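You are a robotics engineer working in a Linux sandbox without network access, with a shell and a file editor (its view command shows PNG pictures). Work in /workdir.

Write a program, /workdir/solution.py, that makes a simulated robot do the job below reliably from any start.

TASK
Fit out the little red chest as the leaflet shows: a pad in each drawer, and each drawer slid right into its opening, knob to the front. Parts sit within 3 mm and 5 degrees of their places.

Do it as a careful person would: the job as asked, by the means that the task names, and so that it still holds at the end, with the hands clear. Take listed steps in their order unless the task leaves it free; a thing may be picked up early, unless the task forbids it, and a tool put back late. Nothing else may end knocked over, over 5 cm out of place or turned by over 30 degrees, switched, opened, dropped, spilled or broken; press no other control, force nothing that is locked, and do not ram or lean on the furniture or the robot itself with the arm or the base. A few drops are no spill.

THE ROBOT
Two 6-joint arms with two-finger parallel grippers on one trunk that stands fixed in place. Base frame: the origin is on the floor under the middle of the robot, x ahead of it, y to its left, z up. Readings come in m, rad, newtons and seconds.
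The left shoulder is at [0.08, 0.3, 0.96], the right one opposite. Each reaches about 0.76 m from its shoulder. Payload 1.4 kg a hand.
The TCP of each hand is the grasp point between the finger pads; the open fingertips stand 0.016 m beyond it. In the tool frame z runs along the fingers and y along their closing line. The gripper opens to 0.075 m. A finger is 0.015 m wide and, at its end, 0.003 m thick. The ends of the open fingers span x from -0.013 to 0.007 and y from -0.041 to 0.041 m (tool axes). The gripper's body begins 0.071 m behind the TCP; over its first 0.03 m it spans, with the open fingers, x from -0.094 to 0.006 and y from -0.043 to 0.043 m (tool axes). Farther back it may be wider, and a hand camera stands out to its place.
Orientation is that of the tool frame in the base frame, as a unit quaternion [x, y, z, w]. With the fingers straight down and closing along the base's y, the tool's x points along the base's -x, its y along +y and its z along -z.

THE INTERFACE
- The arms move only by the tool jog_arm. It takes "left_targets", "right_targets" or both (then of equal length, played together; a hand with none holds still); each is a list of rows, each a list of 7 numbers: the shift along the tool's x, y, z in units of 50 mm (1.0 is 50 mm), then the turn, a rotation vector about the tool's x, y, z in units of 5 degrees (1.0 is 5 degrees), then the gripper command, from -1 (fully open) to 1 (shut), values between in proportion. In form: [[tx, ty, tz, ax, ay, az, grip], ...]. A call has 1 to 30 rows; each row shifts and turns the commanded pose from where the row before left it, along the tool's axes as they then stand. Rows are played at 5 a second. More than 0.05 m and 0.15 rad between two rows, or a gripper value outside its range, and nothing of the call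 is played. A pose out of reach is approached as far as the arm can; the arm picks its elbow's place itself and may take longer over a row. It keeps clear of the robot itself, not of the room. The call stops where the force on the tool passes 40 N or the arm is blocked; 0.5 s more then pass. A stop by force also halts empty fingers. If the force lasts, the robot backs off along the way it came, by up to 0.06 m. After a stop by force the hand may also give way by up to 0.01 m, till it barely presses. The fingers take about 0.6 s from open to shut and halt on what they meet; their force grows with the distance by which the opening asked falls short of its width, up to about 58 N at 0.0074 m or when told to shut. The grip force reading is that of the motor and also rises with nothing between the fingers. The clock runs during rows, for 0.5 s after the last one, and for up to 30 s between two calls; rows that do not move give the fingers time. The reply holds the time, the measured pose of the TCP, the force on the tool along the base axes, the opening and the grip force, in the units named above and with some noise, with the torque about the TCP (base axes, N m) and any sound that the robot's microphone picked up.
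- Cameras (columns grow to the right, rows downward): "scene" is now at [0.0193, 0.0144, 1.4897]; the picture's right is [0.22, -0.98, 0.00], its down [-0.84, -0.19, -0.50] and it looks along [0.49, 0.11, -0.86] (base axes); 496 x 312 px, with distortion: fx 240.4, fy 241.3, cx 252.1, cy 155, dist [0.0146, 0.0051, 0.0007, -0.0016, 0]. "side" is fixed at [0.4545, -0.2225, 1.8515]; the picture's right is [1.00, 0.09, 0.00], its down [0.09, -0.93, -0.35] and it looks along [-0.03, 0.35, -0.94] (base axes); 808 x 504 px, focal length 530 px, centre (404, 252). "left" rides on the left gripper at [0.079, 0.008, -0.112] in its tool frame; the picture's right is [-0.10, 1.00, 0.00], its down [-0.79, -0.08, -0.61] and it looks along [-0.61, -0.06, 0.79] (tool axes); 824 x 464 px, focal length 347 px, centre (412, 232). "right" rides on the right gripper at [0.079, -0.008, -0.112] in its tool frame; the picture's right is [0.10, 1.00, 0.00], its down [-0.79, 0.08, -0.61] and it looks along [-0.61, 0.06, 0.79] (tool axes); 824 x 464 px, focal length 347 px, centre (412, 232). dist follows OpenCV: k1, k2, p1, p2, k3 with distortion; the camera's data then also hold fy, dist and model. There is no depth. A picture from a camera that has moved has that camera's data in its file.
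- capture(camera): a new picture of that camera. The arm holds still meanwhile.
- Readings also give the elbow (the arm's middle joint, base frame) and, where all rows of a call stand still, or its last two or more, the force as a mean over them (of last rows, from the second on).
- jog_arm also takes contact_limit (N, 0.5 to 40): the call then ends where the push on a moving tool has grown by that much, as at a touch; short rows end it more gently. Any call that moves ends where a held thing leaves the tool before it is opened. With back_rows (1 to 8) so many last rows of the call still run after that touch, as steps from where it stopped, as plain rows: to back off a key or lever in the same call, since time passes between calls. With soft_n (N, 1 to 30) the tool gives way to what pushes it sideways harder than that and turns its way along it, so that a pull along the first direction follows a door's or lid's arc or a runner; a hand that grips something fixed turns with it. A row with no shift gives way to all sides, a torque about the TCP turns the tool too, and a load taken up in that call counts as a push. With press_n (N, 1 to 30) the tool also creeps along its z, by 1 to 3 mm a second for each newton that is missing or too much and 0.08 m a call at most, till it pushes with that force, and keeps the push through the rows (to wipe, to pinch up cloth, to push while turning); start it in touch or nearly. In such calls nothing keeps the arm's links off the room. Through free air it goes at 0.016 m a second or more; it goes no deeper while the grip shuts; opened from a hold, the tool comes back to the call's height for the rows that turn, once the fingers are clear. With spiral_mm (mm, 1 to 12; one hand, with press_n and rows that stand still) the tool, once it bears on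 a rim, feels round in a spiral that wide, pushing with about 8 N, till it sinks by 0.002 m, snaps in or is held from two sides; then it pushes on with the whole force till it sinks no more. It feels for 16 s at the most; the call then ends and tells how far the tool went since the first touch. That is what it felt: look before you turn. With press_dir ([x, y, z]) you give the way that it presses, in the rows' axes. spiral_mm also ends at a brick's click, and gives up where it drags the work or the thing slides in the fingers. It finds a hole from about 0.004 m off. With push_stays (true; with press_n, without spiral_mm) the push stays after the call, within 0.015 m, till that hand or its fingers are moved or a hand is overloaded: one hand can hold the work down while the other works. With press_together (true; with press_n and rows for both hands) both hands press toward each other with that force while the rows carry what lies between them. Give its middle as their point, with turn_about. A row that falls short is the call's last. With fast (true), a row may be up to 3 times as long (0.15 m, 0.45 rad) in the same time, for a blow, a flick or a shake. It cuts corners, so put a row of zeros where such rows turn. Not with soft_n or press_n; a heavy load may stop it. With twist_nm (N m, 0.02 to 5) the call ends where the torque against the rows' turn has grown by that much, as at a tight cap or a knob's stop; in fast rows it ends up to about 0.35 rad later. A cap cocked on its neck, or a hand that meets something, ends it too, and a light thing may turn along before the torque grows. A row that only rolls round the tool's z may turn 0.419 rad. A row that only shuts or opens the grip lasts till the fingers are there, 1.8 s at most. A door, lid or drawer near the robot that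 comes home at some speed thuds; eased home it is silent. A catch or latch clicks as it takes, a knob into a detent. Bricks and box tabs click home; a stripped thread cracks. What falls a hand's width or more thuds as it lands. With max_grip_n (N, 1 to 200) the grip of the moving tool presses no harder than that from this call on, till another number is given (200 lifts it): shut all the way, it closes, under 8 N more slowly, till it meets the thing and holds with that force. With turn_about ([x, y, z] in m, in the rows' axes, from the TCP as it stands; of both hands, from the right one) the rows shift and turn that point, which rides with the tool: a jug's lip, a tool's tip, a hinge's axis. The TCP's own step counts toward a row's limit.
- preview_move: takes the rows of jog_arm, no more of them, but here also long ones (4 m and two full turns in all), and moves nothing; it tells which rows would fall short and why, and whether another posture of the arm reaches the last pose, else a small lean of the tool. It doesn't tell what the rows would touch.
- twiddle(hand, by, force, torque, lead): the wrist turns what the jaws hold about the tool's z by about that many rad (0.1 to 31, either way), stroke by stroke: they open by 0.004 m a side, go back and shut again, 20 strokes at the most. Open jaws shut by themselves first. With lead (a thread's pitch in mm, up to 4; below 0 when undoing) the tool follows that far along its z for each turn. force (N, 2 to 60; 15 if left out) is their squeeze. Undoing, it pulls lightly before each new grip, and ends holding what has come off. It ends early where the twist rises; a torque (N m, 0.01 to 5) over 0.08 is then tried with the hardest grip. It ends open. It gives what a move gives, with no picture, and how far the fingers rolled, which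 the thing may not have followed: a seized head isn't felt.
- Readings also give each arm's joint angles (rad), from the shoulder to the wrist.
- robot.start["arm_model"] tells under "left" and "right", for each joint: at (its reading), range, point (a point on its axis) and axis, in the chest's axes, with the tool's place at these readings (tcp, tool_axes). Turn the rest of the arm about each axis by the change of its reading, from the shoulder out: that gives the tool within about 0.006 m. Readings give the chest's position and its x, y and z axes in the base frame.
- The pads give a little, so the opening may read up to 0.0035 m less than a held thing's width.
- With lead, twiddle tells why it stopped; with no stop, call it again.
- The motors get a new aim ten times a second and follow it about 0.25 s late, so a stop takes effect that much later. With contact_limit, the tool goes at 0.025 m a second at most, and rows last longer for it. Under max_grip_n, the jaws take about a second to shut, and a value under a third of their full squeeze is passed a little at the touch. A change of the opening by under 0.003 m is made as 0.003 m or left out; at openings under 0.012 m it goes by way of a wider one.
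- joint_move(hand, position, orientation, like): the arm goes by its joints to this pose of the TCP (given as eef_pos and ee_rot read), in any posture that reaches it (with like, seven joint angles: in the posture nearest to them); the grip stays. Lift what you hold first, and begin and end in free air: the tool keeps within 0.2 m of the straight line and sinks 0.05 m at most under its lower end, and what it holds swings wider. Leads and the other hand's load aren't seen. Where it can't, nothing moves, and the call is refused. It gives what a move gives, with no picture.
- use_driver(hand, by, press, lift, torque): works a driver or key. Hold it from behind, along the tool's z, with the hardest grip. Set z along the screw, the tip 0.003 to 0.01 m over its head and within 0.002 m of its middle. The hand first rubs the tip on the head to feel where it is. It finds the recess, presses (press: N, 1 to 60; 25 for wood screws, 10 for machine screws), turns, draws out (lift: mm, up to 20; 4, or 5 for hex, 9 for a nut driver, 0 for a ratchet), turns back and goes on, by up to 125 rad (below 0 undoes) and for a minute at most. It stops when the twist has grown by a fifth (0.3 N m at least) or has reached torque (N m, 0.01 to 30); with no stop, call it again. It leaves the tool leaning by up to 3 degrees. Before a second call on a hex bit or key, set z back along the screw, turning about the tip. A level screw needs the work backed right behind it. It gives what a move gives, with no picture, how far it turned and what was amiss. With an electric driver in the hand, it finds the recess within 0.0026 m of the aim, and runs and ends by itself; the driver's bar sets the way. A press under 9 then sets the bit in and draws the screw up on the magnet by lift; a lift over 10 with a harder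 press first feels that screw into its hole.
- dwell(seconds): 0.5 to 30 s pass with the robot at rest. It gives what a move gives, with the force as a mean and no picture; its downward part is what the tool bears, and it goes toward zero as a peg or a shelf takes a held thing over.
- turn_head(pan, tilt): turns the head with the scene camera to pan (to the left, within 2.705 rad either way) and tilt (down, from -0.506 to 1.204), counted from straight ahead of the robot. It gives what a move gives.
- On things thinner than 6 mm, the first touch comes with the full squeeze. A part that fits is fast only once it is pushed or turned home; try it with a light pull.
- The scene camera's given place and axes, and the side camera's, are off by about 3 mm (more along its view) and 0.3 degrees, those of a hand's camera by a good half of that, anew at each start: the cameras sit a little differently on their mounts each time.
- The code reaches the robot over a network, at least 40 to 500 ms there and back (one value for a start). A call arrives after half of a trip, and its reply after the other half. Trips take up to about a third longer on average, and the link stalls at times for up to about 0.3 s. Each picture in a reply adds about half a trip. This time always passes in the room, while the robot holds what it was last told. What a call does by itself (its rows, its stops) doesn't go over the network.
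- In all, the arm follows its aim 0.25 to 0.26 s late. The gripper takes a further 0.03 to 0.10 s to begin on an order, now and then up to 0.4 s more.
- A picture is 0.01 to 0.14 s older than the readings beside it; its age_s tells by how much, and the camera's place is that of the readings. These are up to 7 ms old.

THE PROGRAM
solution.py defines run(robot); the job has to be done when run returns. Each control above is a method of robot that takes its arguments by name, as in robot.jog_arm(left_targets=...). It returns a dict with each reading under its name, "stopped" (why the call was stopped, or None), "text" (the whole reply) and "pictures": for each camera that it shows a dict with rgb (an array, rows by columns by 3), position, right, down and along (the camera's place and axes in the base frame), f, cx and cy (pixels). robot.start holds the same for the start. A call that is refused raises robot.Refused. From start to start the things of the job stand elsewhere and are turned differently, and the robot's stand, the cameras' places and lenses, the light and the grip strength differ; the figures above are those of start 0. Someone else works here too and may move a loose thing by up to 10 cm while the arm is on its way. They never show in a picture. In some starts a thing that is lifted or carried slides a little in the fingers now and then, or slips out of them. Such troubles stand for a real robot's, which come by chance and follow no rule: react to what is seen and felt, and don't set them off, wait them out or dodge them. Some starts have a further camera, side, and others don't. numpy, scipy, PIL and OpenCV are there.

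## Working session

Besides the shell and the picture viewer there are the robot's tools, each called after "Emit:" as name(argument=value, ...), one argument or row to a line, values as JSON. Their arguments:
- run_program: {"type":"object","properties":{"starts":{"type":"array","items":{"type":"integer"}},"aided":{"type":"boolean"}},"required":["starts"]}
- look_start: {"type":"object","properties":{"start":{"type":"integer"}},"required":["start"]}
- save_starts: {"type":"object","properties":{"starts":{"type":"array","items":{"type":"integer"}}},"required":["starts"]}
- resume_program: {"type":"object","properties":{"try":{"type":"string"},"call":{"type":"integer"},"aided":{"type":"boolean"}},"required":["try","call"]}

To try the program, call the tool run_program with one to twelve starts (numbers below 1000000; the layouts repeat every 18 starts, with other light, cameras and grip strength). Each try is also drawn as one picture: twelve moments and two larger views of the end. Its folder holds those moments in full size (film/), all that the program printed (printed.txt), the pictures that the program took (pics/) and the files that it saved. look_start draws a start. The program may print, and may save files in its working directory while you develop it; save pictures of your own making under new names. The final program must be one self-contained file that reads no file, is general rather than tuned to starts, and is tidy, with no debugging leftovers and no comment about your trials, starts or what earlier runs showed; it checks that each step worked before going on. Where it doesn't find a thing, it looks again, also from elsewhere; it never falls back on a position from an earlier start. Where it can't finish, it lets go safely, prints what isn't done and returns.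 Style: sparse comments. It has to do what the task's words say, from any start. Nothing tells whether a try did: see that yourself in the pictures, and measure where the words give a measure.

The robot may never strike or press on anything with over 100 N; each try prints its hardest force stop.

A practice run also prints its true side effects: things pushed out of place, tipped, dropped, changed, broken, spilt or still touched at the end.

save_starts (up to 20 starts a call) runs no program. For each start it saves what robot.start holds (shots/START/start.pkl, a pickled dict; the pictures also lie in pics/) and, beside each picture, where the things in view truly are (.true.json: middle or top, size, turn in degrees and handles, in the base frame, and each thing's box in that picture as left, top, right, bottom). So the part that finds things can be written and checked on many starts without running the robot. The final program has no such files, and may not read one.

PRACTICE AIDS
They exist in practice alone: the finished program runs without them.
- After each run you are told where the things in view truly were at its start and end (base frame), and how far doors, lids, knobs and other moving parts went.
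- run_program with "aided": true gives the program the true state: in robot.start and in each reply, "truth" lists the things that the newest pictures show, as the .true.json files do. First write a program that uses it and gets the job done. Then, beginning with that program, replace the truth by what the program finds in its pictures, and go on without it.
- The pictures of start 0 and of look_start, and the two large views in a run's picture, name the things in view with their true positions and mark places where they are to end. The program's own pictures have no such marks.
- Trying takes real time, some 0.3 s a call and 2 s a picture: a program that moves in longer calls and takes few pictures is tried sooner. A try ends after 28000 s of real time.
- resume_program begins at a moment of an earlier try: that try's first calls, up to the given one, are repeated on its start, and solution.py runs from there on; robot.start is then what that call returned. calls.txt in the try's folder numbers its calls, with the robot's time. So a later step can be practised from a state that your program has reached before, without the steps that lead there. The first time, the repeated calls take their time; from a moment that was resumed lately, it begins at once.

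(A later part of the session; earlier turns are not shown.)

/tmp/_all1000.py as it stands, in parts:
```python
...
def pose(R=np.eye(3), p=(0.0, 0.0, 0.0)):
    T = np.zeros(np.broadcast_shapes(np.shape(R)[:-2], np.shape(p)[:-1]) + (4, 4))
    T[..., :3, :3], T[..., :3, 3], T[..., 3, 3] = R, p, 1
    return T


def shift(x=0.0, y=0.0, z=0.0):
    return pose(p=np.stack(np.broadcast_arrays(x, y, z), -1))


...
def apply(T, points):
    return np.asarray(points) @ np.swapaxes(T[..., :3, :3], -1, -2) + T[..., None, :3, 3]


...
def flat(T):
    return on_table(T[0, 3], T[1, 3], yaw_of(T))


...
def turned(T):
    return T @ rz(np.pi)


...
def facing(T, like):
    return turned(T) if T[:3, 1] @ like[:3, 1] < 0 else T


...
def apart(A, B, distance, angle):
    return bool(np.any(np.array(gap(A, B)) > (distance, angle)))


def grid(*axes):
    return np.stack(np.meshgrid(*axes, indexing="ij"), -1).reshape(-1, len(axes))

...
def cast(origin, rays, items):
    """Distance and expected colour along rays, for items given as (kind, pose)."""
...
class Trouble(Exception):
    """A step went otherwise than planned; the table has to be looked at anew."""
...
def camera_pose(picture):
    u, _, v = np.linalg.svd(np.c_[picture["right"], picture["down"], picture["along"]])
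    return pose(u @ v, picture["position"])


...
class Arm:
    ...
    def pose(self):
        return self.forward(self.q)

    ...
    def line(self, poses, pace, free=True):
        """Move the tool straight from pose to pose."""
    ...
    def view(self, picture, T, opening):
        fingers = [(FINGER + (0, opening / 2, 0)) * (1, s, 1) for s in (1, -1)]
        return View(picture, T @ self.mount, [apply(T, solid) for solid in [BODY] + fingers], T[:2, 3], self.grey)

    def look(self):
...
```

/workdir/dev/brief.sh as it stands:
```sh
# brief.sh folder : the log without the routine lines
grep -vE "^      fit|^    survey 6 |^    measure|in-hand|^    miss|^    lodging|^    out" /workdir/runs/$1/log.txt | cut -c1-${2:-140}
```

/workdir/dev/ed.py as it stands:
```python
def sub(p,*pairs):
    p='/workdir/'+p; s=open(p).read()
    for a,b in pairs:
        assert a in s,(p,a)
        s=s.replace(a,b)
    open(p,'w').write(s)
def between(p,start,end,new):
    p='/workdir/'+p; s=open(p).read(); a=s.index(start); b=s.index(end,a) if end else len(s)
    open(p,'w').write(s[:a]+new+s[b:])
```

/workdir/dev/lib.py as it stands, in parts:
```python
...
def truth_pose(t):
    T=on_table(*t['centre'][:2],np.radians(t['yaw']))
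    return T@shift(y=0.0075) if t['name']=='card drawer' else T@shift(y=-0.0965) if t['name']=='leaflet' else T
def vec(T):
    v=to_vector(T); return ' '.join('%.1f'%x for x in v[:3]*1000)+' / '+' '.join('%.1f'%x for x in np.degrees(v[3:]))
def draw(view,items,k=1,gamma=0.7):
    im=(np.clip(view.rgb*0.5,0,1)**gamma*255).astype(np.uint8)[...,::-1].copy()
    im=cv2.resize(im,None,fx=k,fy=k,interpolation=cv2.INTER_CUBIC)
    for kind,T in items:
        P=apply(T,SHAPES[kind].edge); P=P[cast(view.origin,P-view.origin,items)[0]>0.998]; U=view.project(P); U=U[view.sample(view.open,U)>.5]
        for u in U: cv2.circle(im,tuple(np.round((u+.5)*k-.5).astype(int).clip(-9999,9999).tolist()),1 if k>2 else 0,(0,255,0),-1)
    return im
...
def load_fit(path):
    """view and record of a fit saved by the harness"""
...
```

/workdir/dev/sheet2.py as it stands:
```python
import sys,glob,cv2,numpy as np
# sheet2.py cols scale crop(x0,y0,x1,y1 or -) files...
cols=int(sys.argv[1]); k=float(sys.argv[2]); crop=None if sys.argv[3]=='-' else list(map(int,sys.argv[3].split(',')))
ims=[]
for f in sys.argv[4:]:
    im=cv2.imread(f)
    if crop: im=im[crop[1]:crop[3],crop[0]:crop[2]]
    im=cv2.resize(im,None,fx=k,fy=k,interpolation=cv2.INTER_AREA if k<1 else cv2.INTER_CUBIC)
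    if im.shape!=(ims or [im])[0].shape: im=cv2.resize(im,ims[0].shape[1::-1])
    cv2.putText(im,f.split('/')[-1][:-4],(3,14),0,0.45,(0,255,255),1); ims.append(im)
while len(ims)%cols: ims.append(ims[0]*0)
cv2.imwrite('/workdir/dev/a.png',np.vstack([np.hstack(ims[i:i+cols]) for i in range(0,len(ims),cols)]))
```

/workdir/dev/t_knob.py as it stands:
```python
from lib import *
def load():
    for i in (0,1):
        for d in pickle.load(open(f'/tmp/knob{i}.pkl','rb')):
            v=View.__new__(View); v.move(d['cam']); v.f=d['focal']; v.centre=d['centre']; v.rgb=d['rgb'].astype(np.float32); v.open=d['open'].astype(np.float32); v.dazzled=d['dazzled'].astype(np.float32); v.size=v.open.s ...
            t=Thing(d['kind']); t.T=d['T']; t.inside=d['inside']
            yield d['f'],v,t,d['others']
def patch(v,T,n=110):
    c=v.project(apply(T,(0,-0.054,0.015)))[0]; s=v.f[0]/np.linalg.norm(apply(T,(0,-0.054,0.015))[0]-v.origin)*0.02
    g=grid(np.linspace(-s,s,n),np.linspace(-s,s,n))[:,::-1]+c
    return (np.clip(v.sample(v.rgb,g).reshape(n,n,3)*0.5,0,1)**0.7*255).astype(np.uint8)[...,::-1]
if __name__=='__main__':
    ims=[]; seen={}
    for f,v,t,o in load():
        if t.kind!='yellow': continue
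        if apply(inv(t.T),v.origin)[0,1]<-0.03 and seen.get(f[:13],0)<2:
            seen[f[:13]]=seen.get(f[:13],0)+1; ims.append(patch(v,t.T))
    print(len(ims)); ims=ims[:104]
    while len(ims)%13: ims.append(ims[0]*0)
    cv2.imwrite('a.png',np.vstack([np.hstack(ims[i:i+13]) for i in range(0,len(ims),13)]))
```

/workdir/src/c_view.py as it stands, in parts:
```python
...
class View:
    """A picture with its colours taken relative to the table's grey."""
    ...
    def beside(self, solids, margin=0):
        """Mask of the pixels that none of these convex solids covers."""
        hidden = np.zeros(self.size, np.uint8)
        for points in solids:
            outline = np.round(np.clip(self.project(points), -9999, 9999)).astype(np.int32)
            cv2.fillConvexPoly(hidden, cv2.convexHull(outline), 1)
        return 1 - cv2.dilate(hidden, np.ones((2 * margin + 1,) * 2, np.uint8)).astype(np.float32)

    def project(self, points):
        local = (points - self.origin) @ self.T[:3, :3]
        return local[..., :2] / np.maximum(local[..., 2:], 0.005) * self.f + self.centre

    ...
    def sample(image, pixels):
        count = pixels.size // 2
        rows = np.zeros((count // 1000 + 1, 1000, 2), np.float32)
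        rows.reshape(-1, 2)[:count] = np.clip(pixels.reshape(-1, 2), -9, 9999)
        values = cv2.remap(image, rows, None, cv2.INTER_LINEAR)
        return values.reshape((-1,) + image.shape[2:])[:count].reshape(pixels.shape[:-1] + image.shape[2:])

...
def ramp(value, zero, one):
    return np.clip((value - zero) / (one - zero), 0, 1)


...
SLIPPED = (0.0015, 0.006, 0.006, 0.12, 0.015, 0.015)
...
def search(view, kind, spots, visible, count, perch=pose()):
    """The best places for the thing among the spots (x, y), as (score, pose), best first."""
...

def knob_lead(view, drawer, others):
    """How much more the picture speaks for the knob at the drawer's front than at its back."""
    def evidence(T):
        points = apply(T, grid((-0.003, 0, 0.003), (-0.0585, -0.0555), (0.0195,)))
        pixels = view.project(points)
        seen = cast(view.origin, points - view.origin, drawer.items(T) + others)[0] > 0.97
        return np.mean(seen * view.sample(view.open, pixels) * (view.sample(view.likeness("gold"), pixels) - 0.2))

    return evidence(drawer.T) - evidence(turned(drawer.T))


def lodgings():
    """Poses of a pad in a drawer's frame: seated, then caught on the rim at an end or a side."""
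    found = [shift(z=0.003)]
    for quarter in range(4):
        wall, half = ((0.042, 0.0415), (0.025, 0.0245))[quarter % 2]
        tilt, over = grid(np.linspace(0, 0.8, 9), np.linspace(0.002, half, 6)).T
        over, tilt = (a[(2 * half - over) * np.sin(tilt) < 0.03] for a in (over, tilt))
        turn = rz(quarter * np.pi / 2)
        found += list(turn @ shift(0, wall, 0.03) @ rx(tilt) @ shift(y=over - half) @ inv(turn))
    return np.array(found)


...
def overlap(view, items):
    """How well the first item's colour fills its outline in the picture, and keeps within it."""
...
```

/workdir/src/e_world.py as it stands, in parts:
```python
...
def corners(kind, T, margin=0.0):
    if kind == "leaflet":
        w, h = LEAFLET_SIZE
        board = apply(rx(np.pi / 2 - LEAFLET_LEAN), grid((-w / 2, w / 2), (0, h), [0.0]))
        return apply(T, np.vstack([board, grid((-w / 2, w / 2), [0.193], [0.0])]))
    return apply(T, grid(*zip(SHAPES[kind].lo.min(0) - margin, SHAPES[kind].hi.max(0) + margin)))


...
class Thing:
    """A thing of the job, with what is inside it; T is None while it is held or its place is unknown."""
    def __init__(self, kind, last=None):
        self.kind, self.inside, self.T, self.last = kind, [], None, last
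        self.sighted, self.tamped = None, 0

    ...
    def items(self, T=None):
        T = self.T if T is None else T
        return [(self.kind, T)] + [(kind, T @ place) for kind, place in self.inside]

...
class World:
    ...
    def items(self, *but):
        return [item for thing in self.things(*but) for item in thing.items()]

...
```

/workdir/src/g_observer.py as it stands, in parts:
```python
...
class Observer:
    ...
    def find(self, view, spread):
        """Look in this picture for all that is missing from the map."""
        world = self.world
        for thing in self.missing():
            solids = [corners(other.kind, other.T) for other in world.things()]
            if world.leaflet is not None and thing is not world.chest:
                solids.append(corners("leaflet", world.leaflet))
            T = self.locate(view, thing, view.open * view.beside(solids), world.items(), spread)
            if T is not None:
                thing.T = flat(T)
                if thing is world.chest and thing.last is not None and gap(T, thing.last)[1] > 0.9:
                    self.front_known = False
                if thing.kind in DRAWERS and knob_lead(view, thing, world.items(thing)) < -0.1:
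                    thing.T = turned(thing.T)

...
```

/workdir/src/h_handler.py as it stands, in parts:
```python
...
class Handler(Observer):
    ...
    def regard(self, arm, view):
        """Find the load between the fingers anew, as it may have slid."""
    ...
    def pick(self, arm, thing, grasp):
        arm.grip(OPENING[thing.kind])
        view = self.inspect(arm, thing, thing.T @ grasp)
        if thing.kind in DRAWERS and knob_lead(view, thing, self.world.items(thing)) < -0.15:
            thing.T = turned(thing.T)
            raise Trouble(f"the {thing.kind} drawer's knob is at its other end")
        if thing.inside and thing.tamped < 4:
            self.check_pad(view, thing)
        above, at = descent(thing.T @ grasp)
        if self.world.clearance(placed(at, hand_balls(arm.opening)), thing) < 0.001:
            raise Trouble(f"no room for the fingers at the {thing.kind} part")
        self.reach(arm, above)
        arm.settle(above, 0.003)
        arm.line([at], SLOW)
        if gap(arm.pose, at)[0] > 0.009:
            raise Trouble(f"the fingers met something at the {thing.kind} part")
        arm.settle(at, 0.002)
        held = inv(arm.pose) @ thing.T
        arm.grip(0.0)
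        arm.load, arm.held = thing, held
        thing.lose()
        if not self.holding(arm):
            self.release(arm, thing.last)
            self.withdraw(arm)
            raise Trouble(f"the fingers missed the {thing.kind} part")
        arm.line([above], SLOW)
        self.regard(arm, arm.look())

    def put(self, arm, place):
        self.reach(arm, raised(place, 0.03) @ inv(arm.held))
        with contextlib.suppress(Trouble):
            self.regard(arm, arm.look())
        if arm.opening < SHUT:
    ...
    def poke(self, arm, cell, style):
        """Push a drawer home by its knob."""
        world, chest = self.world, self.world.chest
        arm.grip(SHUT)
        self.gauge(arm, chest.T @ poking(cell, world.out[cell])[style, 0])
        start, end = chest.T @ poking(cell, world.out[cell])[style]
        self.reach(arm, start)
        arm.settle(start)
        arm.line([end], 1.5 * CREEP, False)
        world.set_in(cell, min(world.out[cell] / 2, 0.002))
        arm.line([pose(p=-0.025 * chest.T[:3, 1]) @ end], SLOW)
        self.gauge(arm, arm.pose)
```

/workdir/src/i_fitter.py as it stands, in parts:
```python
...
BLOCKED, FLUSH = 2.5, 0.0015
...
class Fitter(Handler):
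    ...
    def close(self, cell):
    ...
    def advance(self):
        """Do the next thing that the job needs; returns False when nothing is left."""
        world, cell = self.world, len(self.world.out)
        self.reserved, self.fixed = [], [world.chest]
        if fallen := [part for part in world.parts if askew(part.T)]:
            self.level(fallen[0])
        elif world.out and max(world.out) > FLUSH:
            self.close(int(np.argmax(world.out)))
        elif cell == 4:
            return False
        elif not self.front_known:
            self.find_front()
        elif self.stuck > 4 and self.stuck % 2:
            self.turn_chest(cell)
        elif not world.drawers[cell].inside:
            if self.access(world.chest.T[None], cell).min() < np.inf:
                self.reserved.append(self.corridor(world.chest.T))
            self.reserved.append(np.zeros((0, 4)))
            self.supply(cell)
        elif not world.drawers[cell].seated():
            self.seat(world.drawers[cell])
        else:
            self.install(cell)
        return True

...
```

View /workdir/dev/a.png

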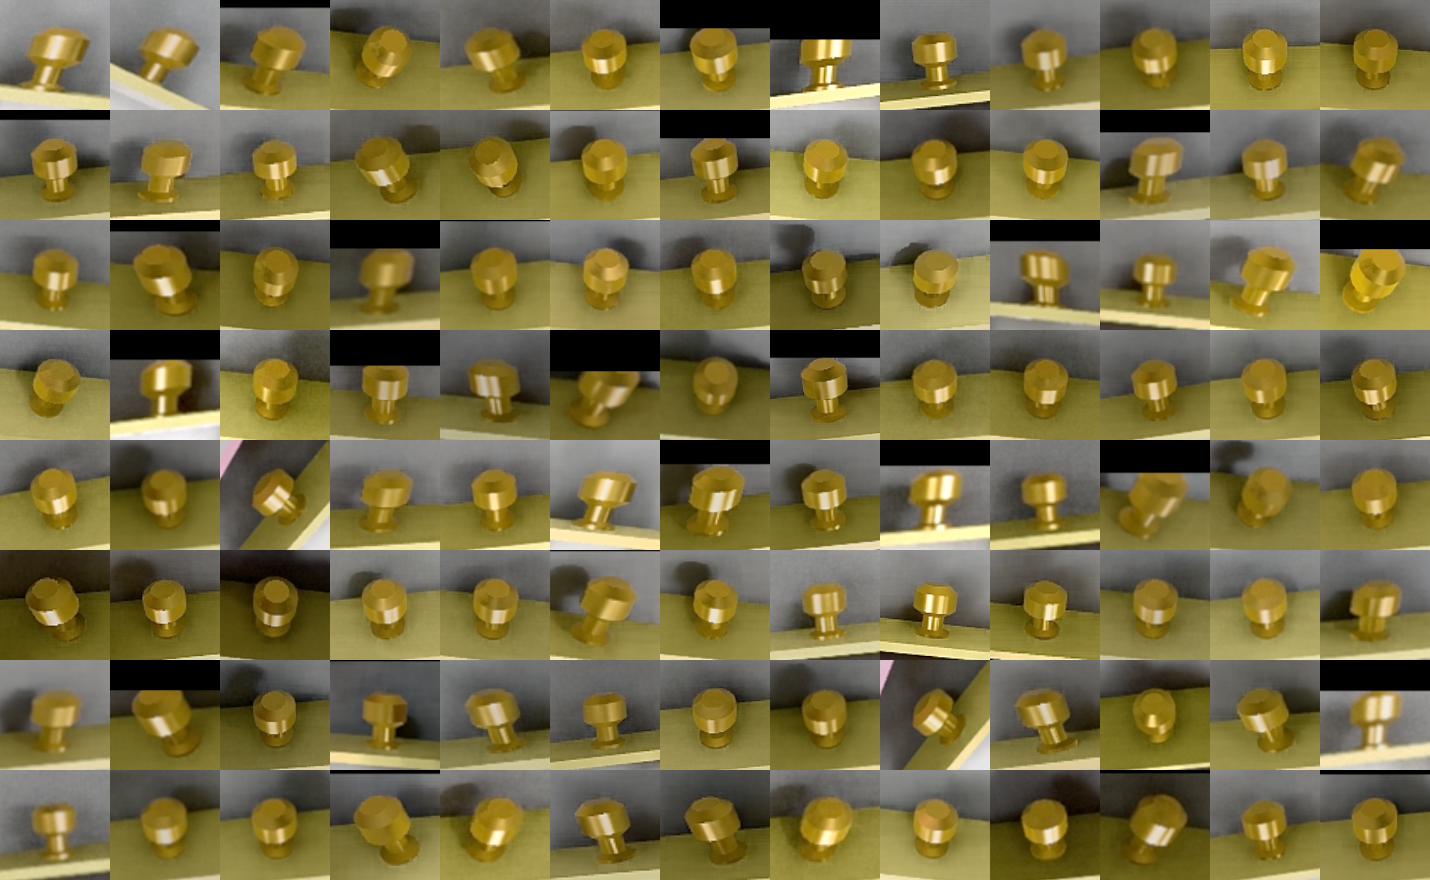

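```bash
cd /workdir/dev; cat > t_knob2.py <<'EOF'
from t_knob import *
rows=[]
K=grid((-0.003,0,0.003),(-0.0585,-0.0555),(0.012,0.015,0.018))
for f,v,t,o in load():
    for true,T in ((1,t.T),(0,turned(t.T))):
        P=apply(T,K); px=v.project(P)
        seen=(cast(v.origin,P-v.origin,t.items(turned(T))+o)[0]>0.97) if 0 else (cast(v.origin,P-v.origin,t.items(T)+o)[0]>0.9)
        seen=seen&(v.sample(v.open,px)>0.99)
        if seen.mean()<0.5: continue
        c=np.median(v.sample(v.rgb,px)[seen],0)
        rows.append((DRAWERS.index(t.kind),true,(c[0]-c[1])/(c[0]-c[2]+1e-3),(c[0]-c[2])/c[0],c.mean(),seen.mean(),knob_lead(v,t,o),f))
A=np.array([r[:7] for r in rows],float)
for k in range(4):
    for true in (1,0):
        B=A[(A[:,0]==k)&(A[:,1]==true)]
        S=B[B[:,3]>0.3]
        print(DRAWERS[k],true,len(B),'sat',np.percentile(B[:,3],[0,2,10,50,90,98,100]),'n sat',len(S),'hue',np.percentile(S[:,2],[0,2,10,50,90,98,100]) if len(S) else '')
pickle.dump(rows,open('/tmp/rows.pkl','wb'))
EOF
python t_knob2.py
```

```text
teal 1 293 sat [-0.1  -0.    0.56  0.88  0.93  0.95  0.99] n sat 269 hue [-0.15  0.23  0.27  0.3   0.32  0.34  0.37]
teal 0 294 sat [-1.35 -0.76 -0.12 -0.    0.07  0.15  0.31] n sat 1 hue [0.41 0.41 0.41 0.41 0.41 0.41 0.41]
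yellow 1 255 sat [-0.01  0.05  0.15  0.89  0.94  0.96  0.97] n sat 220 hue [0.1  0.26 0.28 0.3  0.32 0.36 0.74]
yellow 0 237 sat [-0.03 -0.    0.01  0.08  0.27  0.69  0.77] n sat 22 hue [0.11 0.11 0.11 0.14 0.19 0.43 0.44]
pink 1 207 sat [0.01 0.03 0.1  0.87 0.93 0.95 0.97] n sat 177 hue [0.25 0.26 0.28 0.3  0.32 0.36 0.37]
pink 0 206 sat [-0.02  0.    0.03  0.12  0.18  0.23  0.35] n sat 1 hue [0.85 0.85 0.85 0.85 0.85 0.85 0.85]
purple 1 270 sat [-0.04  0.    0.12  0.86  0.93  0.95  0.98] n sat 226 hue [0.21 0.25 0.27 0.3  0.32 0.34 0.52]
purple 0 266 sat [-0.18 -0.14 -0.06  0.    0.16  0.19  0.26] n sat 0 hue 
```

```bash
cd /workdir/dev; cat > t_knob3.py <<'EOF'
from t_knob import *
import json
K=grid((-0.003,0,0.003),(-0.0585,-0.0555),(0.0125,0.0155,0.0185))
def brass(rgb,a=(0.16,0.22),s=(0.3,0.6)):
    red,green,blue=np.moveaxis(rgb,-1,0)
    hue=(red-green)/np.maximum(red-blue,1e-3)
    return ramp(hue,*a)*ramp(hue,0.55,0.42)*ramp((red-blue)/(red+0.05),*s)
def lead(view,drawer,others,base=0.3,**k):
    def evidence(T):
        points=apply(T,K); pixels=view.project(points)
        seen=cast(view.origin,points-view.origin,drawer.items(turned(T))+others)[0]>1
        return np.mean(seen*view.sample(view.open,pixels)*(brass(view.sample(view.rgb,pixels),**k)-base))
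    return evidence(drawer.T)-evidence(turned(drawer.T))
def heads():
    KK=pickle.load(open('kinds.pkl','rb'))
    for d in sorted(glob.glob('../runs/02[5-9]_start*')):
        n=int(d.split('start')[1])%18
        js=sorted(glob.glob(d+'/pics/*_scene.json'))
        if len(js)<2: continue
        j=js[1]; p=json.load(open(j)); pic=dict(p,rgb=cv2.imread(j[:-4]+'png')[...,::-1])
        v=View(pic,camera_pose(pic),[BEAM],(0.45,0))
        for k,T in KK[n]:
            if k in DRAWERS:
                t=Thing(k); o=[x for x in KK[n] if x[0]!=k and x[0]!='leaflet']
                T1,s,_=fit(v,t,T,o,LEVEL)
                if s>0.5 and not apart(T1,T,0.015,0.2): t.T=flat(T1); yield d[8:]+k,v,t,o
for name,data in (('hand',list(load())),('head',list(heads()))):
    for label,fn in (('old',knob_lead),('new',lead),('soft',lambda *a:lead(*a,s=(0.15,0.45)))):
        L=np.array([fn(v,t,o) for f,v,t,o in data]); y=np.array([t.kind=='yellow' for f,v,t,o in data])
        print(name,label,len(L),np.percentile(L[y],[0,1,2,5,10,25,50]),np.percentile(L[~y],[0,1,2,5,10,25,50]),'<-.1',(L<-.1).sum(),'<.1',(L<.1).sum())
        if label=='new': print([(data[i][0],round(L[i],2)) for i in np.argsort(L)[:10]])
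EOF
python t_knob3.py
```

```text
hand old 1042 [-0.8  -0.8  -0.8  -0.8  -0.09  0.73  0.8 ] [0.1  0.2  0.2  0.2  0.3  0.72 0.8 ] <-.1 26 <.1 27
hand new 1042 [-0.01  0.17  0.22  0.28  0.3   0.64  0.7 ] [0.   0.   0.05 0.28 0.3  0.58 0.69] <-.1 0 <.1 21
[('025_start118/f0045_yellow.pkl', np.float32(-0.01)), ('028_start222/f0470_purple.pkl', np.float32(0.0)), ('028_start222/f0456_purple.pkl', np.float32(0.0)), ('028_start222/f0496_purple.pkl', np.float32(0.0)), ('026_start113/f0602_purple.pkl', np.float32(0.0)), ('028_start222/f0476_purple.pkl', np.float32(0.0)), ('029_start245/f0053_teal.pkl', np.float32(0.0)), ('024_start12/f0357_pink.pkl', np.float32(0.0)), ('028_start222/f0490_purple.pkl', np.float32(0.0)), ('027_start205/f0370_teal.pkl', np.float32(0.0))]
hand soft 1042 [-0.19  0.09  0.13  0.26  0.3   0.68  0.7 ] [0.   0.   0.14 0.3  0.3  0.64 0.7 ] <-.1 1 <.1 19
head old 143 [0.19 0.19 0.19 0.38 0.46 0.6  0.8 ] [0.03 0.05 0.07 0.16 0.21 0.4  0.6 ] <-.1 0 <.1 3
head new 143 [0.01 0.02 0.03 0.12 0.17 0.24 0.43] [0.   0.   0.   0.   0.01 0.15 0.36] <-.1 0 <.1 20
[('025_start110teal', np.float32(0.0)), ('025_start123purple', np.float32(0.0)), ('027_start199purple', np.float32(0.0)), ('027_start198teal', np.float32(0.0)), ('029_start235purple', np.float32(0.0)), ('027_start209teal', np.float32(0.0)), ('027_start202purple', np.float32(0.0)), ('025_start111purple', np.float32(0.0)), ('029_start245teal', np.float32(0.01)), ('028_start228purple', np.float32(0.01))]
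head soft 143 [0.45 0.48 0.5  0.52 0.55 0.65 0.86] [0.   0.   0.   0.07 0.3  0.56 0.79] <-.1 0 <.1 6
```

```bash
cd /workdir; cp -r src src_bak029; cd dev; cat > /tmp/e.py <<'EOF'
from ed import *
between('src/c_view.py','def knob_lead','def lodgings','''def knob_lead(view, drawer, T, others):
    """How much more the picture speaks for the knob at the front of a drawer at T than at its back."""
    def evidence(T):
        points = apply(T, grid((-0.003, 0, 0.003), (-0.0585, -0.0555), (0.0125, 0.0155, 0.0185)))
        pixels = view.project(points)
        seen = cast(view.origin, points - view.origin, drawer.items(turned(T)) + others)[0] > 1
        red, green, blue = view.sample(view.rgb, pixels).T
        # Brass is more orange than the yellow drawer.
        hue = (red - green) / np.maximum(red - blue, 0.001)
        brass = ramp(hue, 0.16, 0.22) * ramp(hue, 0.55, 0.42) * ramp((red - blue) / (red + 0.05), 0.2, 0.5)
        return np.mean(seen * view.sample(view.open, pixels) * (brass - 0.3))

    return evidence(T) - evidence(turned(T))


''')
sub('src/g_observer.py',("knob_lead(view, thing, world.items(thing)) < -0.1:","knob_lead(view, thing, thing.T, world.items(thing)) < -0.05:"))
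sub('src/h_handler.py',("knob_lead(view, thing, self.world.items(thing)) < -0.15:","knob_lead(view, thing, thing.T, self.world.items(thing)) < -0.12:"))
EOF
python /tmp/e.py 2>&1 || PYTHONPATH=. python /tmp/e.py
cat > t_knob4.py <<'EOF'
from lib import *
out=[]
for f in sorted(glob.glob('/workdir/runs/02[7-9]_*/f*.pkl')):
    k=f.split('_')[-1][:-4]
    if k not in DRAWERS: continue
    d=pickle.load(open(f,'rb'))
    if d['spread']!=SLIPPED or d['result'][1]<0.3: continue
    try: v,d=load_fit(f)
    except Exception: continue
    t=Thing(k); t.inside=d['inside']; T=d['result'][0]
    h=inv(T)@d['tool']
    out.append((knob_lead(v,t,T,d['others']),h[1,3],f[14:]))
L=np.array([o[0] for o in out]); Y=np.array([o[1] for o in out])
for m in (Y<-0.02,Y>=-0.02): print(m.sum(),np.percentile(L[m],[0,1,2,5,10,25,50,75,90]))
print([(round(float(o[0]),2),round(o[1],3),o[2]) for o in sorted(out)[:12]])
EOF
python t_knob4.py
```

```text
Traceback (most recent call last):
  File "/tmp/e.py", line 1, in <module>
    from ed import *
ModuleNotFoundError: No module named 'ed'
1048 [-0.3   0.43  0.59  0.65  0.68  0.7   0.7   0.7   0.7 ]
142 [0.16 0.23 0.27 0.29 0.3  0.3  0.61 0.7  0.7 ]
[(-0.3, np.float64(-0.04), '029_start244/f0389_yellow.pkl'), (-0.3, np.float64(-0.04), '029_start244/f0391_yellow.pkl'), (-0.3, np.float64(-0.039), '029_start244/f0384_yellow.pkl'), (-0.3, np.float64(-0.039), '029_start244/f0387_yellow.pkl'), (-0.3, np.float64(-0.039), '029_start244/f0393_yellow.pkl'), (-0.3, np.float64(-0.038), '029_start244/f0395_yellow.pkl'), (-0.3, np.float64(-0.038), '029_start244/f0397_yellow.pkl'), (-0.28, np.float64(-0.043), '029_start244/f0351_yellow.pkl'), (-0.27, np.float64(-0.043), '029_start244/f0356_yellow.pkl'), (0.14, np.float64(-0.04), '029_start238/f0193_teal.pkl'), (0.16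, np.float64(0.038), '029_start246/f0438_yellow.pkl'), (0.2, np.float64(0.008), '029_start235/f0361_yellow.pkl')]
```

```bash
cd /workdir/dev; cat > /tmp/e.py <<'EOF'
from ed import *
sub('src/h_handler.py',("""        arm.line([above], SLOW)
        self.regard(arm, arm.look())

    def put""","""        arm.line([above], SLOW)
        self.regard(arm, view := arm.look())
        if thing.kind in DRAWERS and knob_lead(view, thing, arm.pose @ arm.held, self.world.items()) < -0.12:
            arm.held, thing.last = turned(arm.held), turned(thing.last)
            raise Trouble(f"the {thing.kind} drawer is held by the wrong end")

    def put"""),
("""        arm.line([pose(p=-0.025 * chest.T[:3, 1]) @ end], SLOW)
""","""        world.drawers[cell].poked += 1
        arm.line([pose(p=-0.025 * chest.T[:3, 1]) @ end], SLOW)
"""))
sub('src/e_world.py',("self.sighted, self.tamped = None, 0","self.sighted, self.tamped, self.poked = None, 0, 0"))
sub('src/i_fitter.py',("""        elif world.out and max(world.out) > FLUSH:
            self.close(int(np.argmax(world.out)))
""","""        elif ajar := [i for i, out in enumerate(world.out) if out > FLUSH and world.drawers[i].poked < 8]:
            self.close(ajar[0])
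"""))
EOF
PYTHONPATH=. python /tmp/e.py; bash brief.sh 029_start239 | head -150; grep -c . ../runs/029_start239/printed.txt; sort ../runs/029_start239/printed.txt | uniq -c | sort -rn | head
```

```text
cwd /workdir/runs/029_start239 [[0.436, 0.078, 0.785]]
   6 seek purple last (648,204,-152)
    survey 39 chest None > (429,77,71) | chest(436,78,71 z45)
    survey 39 teal None > (256,-252,-38) | drawer(262,-250,-39 z15)
    survey 39 yellow None > (583,130,-108) | drawer(593,130,-110 z15)
    survey 39 pink None > (301,-116,-169) | drawer(308,-112,-169 z15)
    survey 39 purple None > (666,209,-150) | drawer(659,206,-152 z15)
    survey 39 black None > (496,-311,47) | brooch(501,-309,-133 z11)
    survey 39 black None > (621,-42,72) | brooch(629,-40,-109 z11)
    survey 39 cream None > (706,13,27) | ring(712,14,-154 z11)
    survey 39 cream None > (518,-147,103) | ring(521,-146,-79 z11)
  39 find_front 
    contrast 0.1920985 24 20
  45 pick right black (496,-311,47) g7
  57 put right (487,-321,179)
  71 pick right black (485,-321,179) g6
  82 fill right teal (256,-252,-38)
  97 pick left yellow (583,130,-108) g2
 109 put left (527,198,166)
 125 drag left purple (666,209,-150)>(640,113,-150)  lean 0.6
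    survey 149 purple (640,113,-150) > (661,121,-91) | 
 149 drag left purple (661,121,-91)>(615,141,-91)  lean 0.6
   !! drag the purple part has moved
 158 drag left purple (653,137,-4)>(577,71,-4)  lean 0.6
      play 169 10 lag [ -5.   0. -17.] at [668. 127. 764.] q3 0.97
      play 170 2 lag [ -5.   0. -17.] at [668. 127. 764.] q3 0.97
    survey 180 purple (577,71,-4) > (595,68,-175) | drawer(605,70,-176 z15)
 180 drag right black (621,-42,72)>(492,-51,72) pinch lean 0.7
    survey 200 black (492,-51,72) > (502,-37,92) | brooch(508,-36,-87 z11)
 200 drag left cream (706,13,27)>(700,88,27) pinch lean 0.9
   !! drag the cream part has moved
 209 pick left yellow (526,198,166) g0
 225 put left (558,195,-161)
    survey 241 yellow (555,196,-161) > (549,195,-162) | drawer(558,198,-162 z15)
 241 push left (429,78,70) stroke 7 x1 hand 15 > (413,47,54)
 254 push left (416,48,57) stroke 7 x1 hand 14 > (393,21,41)
 269 drag right black (502,-37,92)>(553,-43,72)  lean 0.5
    survey 285 black (553,-43,72) > (560,-32,90) | brooch(566,-30,-90 z11)
 285 pick right cream (518,-147,103) g8
 300 put right (552,-192,145)
 310 pick left teal (257,-251,-39) g8
 333 put left (373,-281,4)
 350 pick right teal (376,-280,4) g0
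 360 slide right cell 0 side 1 (393,21,39)
 382 poke right cell 0 style 0
 398 poke right cell 0 style 0
 416 drag right black (560,-32,90)>(540,-78,90) pinch lean 0.4
    survey 435 black (540,-78,90) > (543,-69,94) | brooch(549,-69,-85 z11)
 435 pick left black (543,-69,94) g10
 449 fill left yellow (549,195,-162)
 466 pick left yellow (553,192,-161) g0
 475 put left (303,-255,-151)
 494 pick right yellow (301,-254,-151) g0
 503 slide right cell 1 side 1 (386,26,32)
 523 poke right cell 1 style 0
 540 poke right cell 1 style 0
 560 pick right cream (554,-191,145) g8
 572 fill right pink (301,-116,-169)
 587 pick right pink (304,-124,-169) g9
 597 put right (340,-191,-151)
 608 pick right pink (339,-191,-151) g0
 617 slide right cell 2 side 1 (382,29,32)
 641 poke right cell 2 style 0
 660 poke right cell 2 style 0
 678 pick left purple (595,68,-175) g1
 701 put left (522,88,-149)
    survey 711 purple (521,87,-149) > (519,88,-150) | drawer(527,91,-150 z15)
 721 push left (381,32,31) stroke 10 x1 hand 16 > (392,2,10)
 747 push left (392,3,11) stroke 10 x1 hand 17 > (392,-28,-10)
 771 push right (392,-29,-12) stroke 7 x1 hand 34 > (358,-17,-28)
 795 push left (361,-15,-28) stroke 11 x1 hand 5 > (352,-45,-7)
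 820 push left (353,-47,-5) stroke 9 x1 hand 27 > (350,-87,-5)
    survey 835 chest (350,-87,-4) > (348,-92,-13) | chest(353,-91,-13 z45)
 845 push left (348,-92,-13) stroke 9 x1 hand 12 > (338,-131,-13)
    survey 861 chest (337,-131,-13) > (339,-129,-20) | chest(344,-127,-21 z45)
 871 push right (339,-129,-20) stroke 0 x1 hand 44H > (377,-143,-20)
    survey 885 chest (377,-145,-21) > (390,-147,-17) | chest(395,-145,-18 z45)
end calls 891 clock 2029.9 real 2826
42
     39 Looking again: no way to get a pad into the purple drawer
      1 Not done: no pad is seated in the purple drawer; the purple drawer isn't home in its opening
      1 Looking again: the purple part has moved
      1 Looking again: the cream part has moved
```

```bash
cd /workdir/runs/029_start239; grep -n "cream" log.txt | head -20; sed -n '/^ 200 drag/,/^ 209/p' log.txt; tail -5 log.txt; cd /workdir/dev; python sheet2.py 2 1 - ../runs/029_start239/v02*cream.jpg $(ls ../runs/029_start239/pics/*scene.png | tail -1)
```

```text
38:    survey 39 cream None > (706,13,27) | ring(712,14,-154 z11)
39:    survey 39 cream None > (518,-147,103) | ring(521,-146,-79 z11)
85: 200 drag left cream (706,13,27)>(700,88,27) pinch lean 0.9
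86:      fit 204 cream 0.53 moved 0.0 0.0 -0.0 / 0.1 0.0 -0.3
87:    measure 204 cream [0.51 0.51 0.52 0.53 0.51] (706,13,27) > (732,-28,27) | ring(712,14,-154 z11)
88:   !! drag the cream part has moved
104: 285 pick right cream (518,-147,103) g8
105:      fit 288 cream 0.59 moved 0.0 -0.0 -0.0 / -0.0 -0.1 0.0
106:    measure 288 cream [0.6  0.6  0.16 0.59 0.58] (518,-147,103) > (516,-147,101) | ring(521,-146,-79 z11)
107:      fit 300 ('cream', 0.0297) 0.49 moved 2.1 -0.1 -0.4 / 0.3 0.0 -0.0
108:      fit 300 ('cream', 0.0297) 0.51 moved 0.2 -0.5 -0.2 / -0.1 0.0 0.1
110:      fit 302 ('cream', 0.0297) 0.62 moved 0.3 -0.4 -0.2 / -0.2 0.0 -0.1
111:      fit 302 ('cream', 0.0297) 0.61 moved -0.0 -1.0 -0.5 / -0.3 -0.0 0.0
254: 560 pick right cream (554,-191,145) g8
255:    measure 563 cream [0.68 0.68 0.15] (554,-191,145) > (554,-193,146) | ring(559,-189,-34 z11)
256:      fit 572 ('cream', 0.0297) 0.65 moved 1.1 -0.6 0.8 / 0.2 0.0 -0.2
257:      fit 572 ('cream', 0.0297) 0.66 moved 0.2 -1.3 -0.5 / -0.3 0.1 -0.3
260:      fit 574 ('cream', 0.0297) 0.43 moved -0.1 -0.3 -0.0 / -0.0 0.0 0.1
261:      fit 574 ('cream', 0.0297) 0.46 moved -0.0 -1.6 -0.8 / -0.6 -0.1 0.3
263:      fit 576 ('cream', 0.0297) 0.41 moved 0.0 -0.2 -0.1 / 0.1 0.0 -0.1
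 200 drag left cream (706,13,27)>(700,88,27) pinch lean 0.9
      fit 204 cream 0.53 moved 0.0 0.0 -0.0 / 0.1 0.0 -0.3
    measure 204 cream [0.51 0.51 0.52 0.53 0.51] (706,13,27) > (732,-28,27) | ring(712,14,-154 z11)
   !! drag the cream part has moved
 209 pick left yellow (526,198,166) g0
      fit 875 chest 0.69 moved -8.0 -5.4 0.2 / 0.3 -0.2 -0.6
      fit 875 chest 0.70 moved -5.6 -22.8 0.2 / 0.2 -0.3 -16.3
    measure 875 chest [0.7  0.69 0.7 ] (339,-129,-20) > (340,-131,-21) | chest(344,-127,-21 z45) drawer(316,-118,-21 z35) brooch(372,-139,-20 z34) drawer(372,-140,-21 z35) brooch(316,-118,159 z34) drawer(316,-118,-21 z70) ring(317,-118,159 z69)
    survey 885 chest (377,-145,-21) > (390,-147,-17) | chest(395,-145,-18 z45)
end calls 891 clock 2029.9 real 2826
```

View /workdir/dev/a.png

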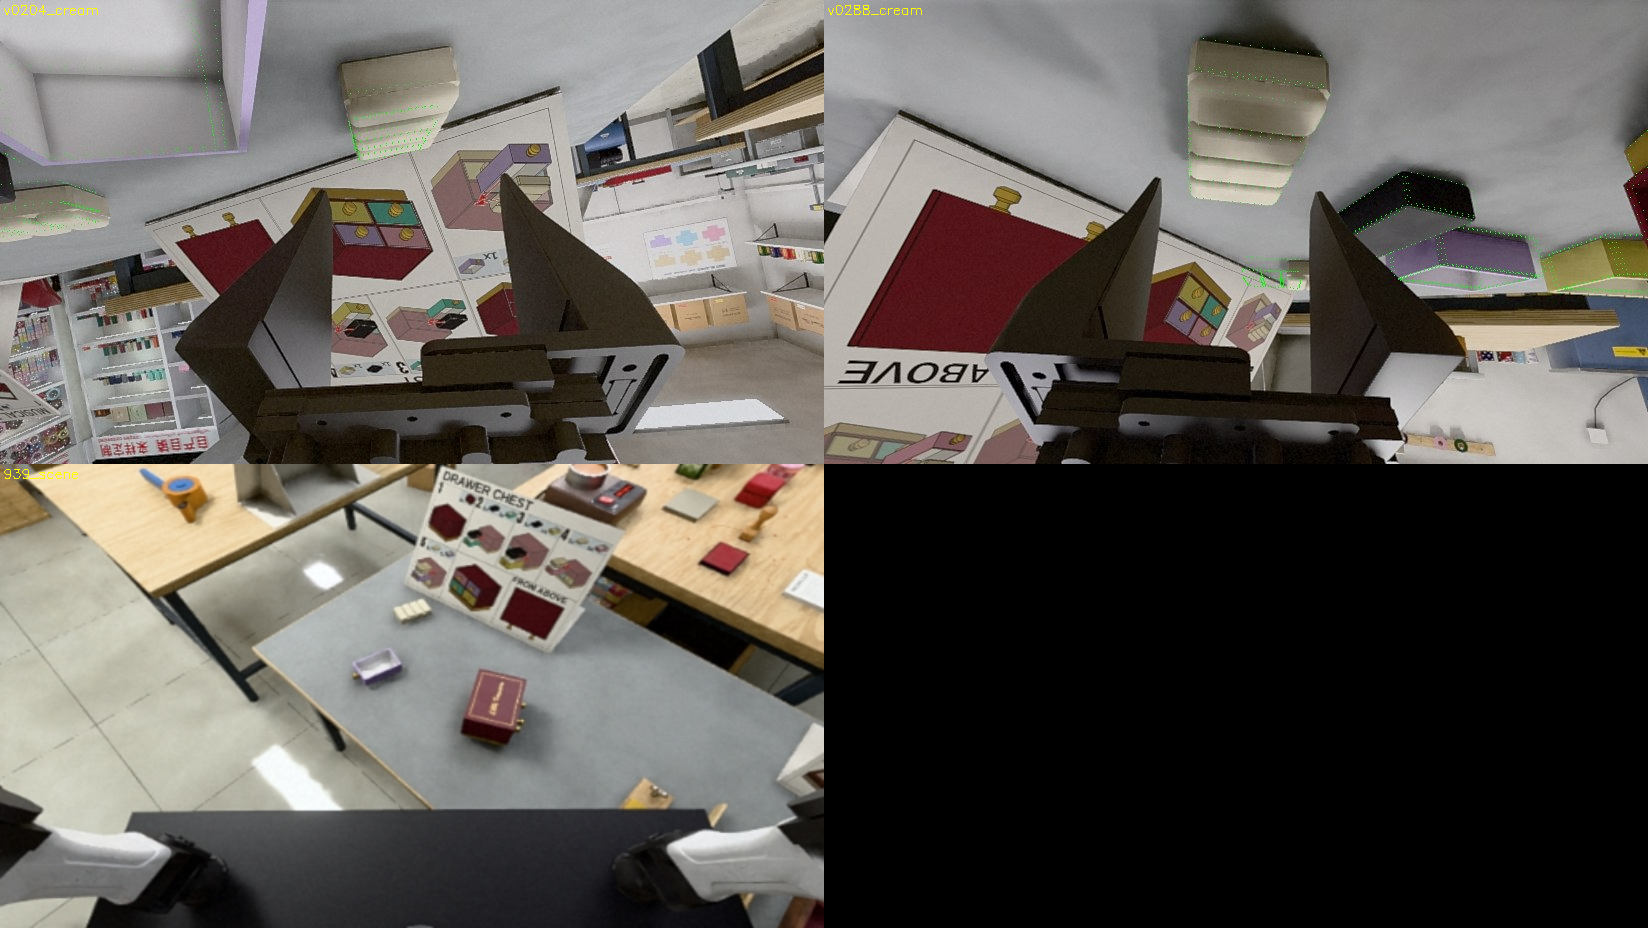

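```bash
cd /workdir/dev; cat > t_meas.py <<'EOF'
from lib import *
names={'chest':'drawer chest case','black':'brooch pad','cream':'ring pad'}
rng=np.random.default_rng(int(sys.argv[1])); out=[]
files=sorted(glob.glob('/workdir/runs/02[6-9]_*/f*.pkl'))[int(sys.argv[1])::2]
for f in files:
    k=f.split('_')[-1][:-4]
    if k.startswith('sq') or (k!='cream' and rng.random()<0.85): continue
    d=pickle.load(open(f,'rb'))
    if d['spread']!=ROUGH or d['result'][1]<0.4 or not d['truth']: continue
    T=d['result'][0]
    c=[t for t in d['truth'] if t['name']==names.get(k,'card drawer') and np.hypot(*(np.array(t['centre'][:2])-T[:2,3]))<0.06 and t['centre'][2]<(0.79 if k=='chest' else 0.757 if k in DRAWERS else 0.7525) and t['tilt']<3]
    if len(c)!=1: continue
    G=facing(truth_pose(c[0]),T)
    try: view,d=load_fit(f)
    except Exception: continue
    thing=Thing(k); thing.inside=d['inside']; others=d['others']
    thing.T=shift(*(rng.normal(size=2)*0.004-(0.005,0.002)))@G@rz(rng.normal()*0.03)
    twins=[corners(*item) for item in others if item[0]==thing.kind]
    spots=thing.T[:2,3]+grid(*[np.linspace(-0.11,0.11,23)]*2)
    found=search(view,thing.kind,spots,view.open*view.beside(twins),2)
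    starts=[thing.T]+[facing(T,thing.T) for _,T in found]
    starts+=[pose(thing.T[:3,:3],T[:3,3]) for T in starts[1:2] if gap(T,thing.T)[1]>0.15]
    fits=[fit(view,thing,T,others,ROUGH) for T in starts]
    out.append((f[14:],k,[(float(s),float(overlap(view,thing.items(T)+others)),float(gap(T,thing.T)[0]),float(gap(T,thing.T)[1]),T) for T,s,_ in fits]))
pickle.dump(out,open(f'/tmp/meas{sys.argv[1]}.pkl','wb')); print(len(out))
EOF
export OMP_NUM_THREADS=1; time (python t_meas.py 0 & python t_meas.py 1; wait)
cat > t_meas2.py <<'EOF'
from lib import *
D=pickle.load(open('/tmp/meas0.pkl','rb'))+pickle.load(open('/tmp/meas1.pkl','rb'))
for w in (0.3,0.5,1.0):
    print('w',w)
    for f,k,F in D:
        a=max(F,key=lambda x:x[0]); b=max(F,key=lambda x:x[0]+w*x[1])
        if apart(a[4],b[4],0.003,0.04): print(' ',f,'old',np.round(a[:4],3),'new',np.round(b[:4],3))
print('far:')
for f,k,F in D:
    b=max(F,key=lambda x:x[0]+0.5*x[1])
    if b[2]>0.03 or b[3]>0.2: print(' ',f,np.round([x[:4] for x in F],2).tolist())
for kind in ('cream','black','chest',*DRAWERS): print(kind,np.percentile([max(F,key=lambda x:x[0]+0.5*x[1])[1] for f,k,F in D if k==kind],[0,2,10,50,90]))
EOF
python t_meas2.py
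```

```text
195
227
w 0.3
  027_start198/f0437_cream.pkl old [0.53 0.41 0.01 0.04] new [0.48 0.62 0.04 0.08]
w 0.5
  027_start198/f0437_cream.pkl old [0.53 0.41 0.01 0.04] new [0.48 0.62 0.04 0.08]
w 1.0
  027_start198/f0437_cream.pkl old [0.53 0.41 0.01 0.04] new [0.48 0.62 0.04 0.08]
far:
  027_start198/f0437_cream.pkl [[0.53, 0.41, 0.0, 0.04], [0.53, 0.41, 0.0, 0.04], [0.48, 0.62, 0.04, 0.08]]
  029_start244/f0010_chest.pkl [[0.8, 0.82, 0.03, 0.1], [0.25, 0.52, 0.07, 1.51], [0.29, 0.54, 0.04, 1.52], [0.26, 0.48, 0.05, 0.07]]
cream [0.43 0.47 0.58 0.79 0.87]
black [0.24 0.37 0.57 0.79 0.86]
chest [0.35 0.5  0.58 0.76 0.88]
teal [0.52 0.53 0.56 0.75 0.8 ]
yellow [0.58 0.58 0.66 0.73 0.8 ]
pink [0.61 0.64 0.69 0.78 0.81]
purple [0.51 0.51 0.6  0.77 0.83]
real	1m45.906s
user	3m10.485s
sys	0m1.882s
```

```bash
cd /workdir/dev; cat > t_meas3.py <<'EOF'
from lib import *
D=pickle.load(open('/tmp/meas0.pkl','rb'))+pickle.load(open('/tmp/meas1.pkl','rb'))
ims=[]
for f,k,F in D:
    if f in ('027_start198/f0437_cream.pkl','029_start239/f0204_cream.pkl'):
        print(f,np.round([x[:4] for x in F],3).tolist())
        v,d=load_fit('/workdir/runs/'+f)
        print('saved',d['result'][1],overlap(v,[(k,d['result'][0])]+d['others']), vec(d['start']),vec(d['result'][0]))
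        for x in (F[0],F[-1]): ims.append(draw(v,[(k,x[4])]+d['others']))
cv2.imwrite('a.png',np.vstack([np.hstack(ims[i:i+2]) for i in range(0,len(ims),2)]))
EOF
python t_meas3.py; grep -n "measure 437" ../runs/027_start198/log.txt
```

```text
027_start198/f0437_cream.pkl [[0.53, 0.412, 0.005, 0.04], [0.533, 0.412, 0.005, 0.04], [0.482, 0.616, 0.043, 0.081]]
saved 0.5316084154147556 0.41178206 666.8 47.0 741.4 / -0.3 -0.7 128.2 666.8 47.0 741.4 / -0.3 -0.7 128.2
203:    measure 437 cream [0.53 0.53 0.19 0.53 0.53] (665,50,130) > (666,48,128) | ring(663,48,-51 z11)
```

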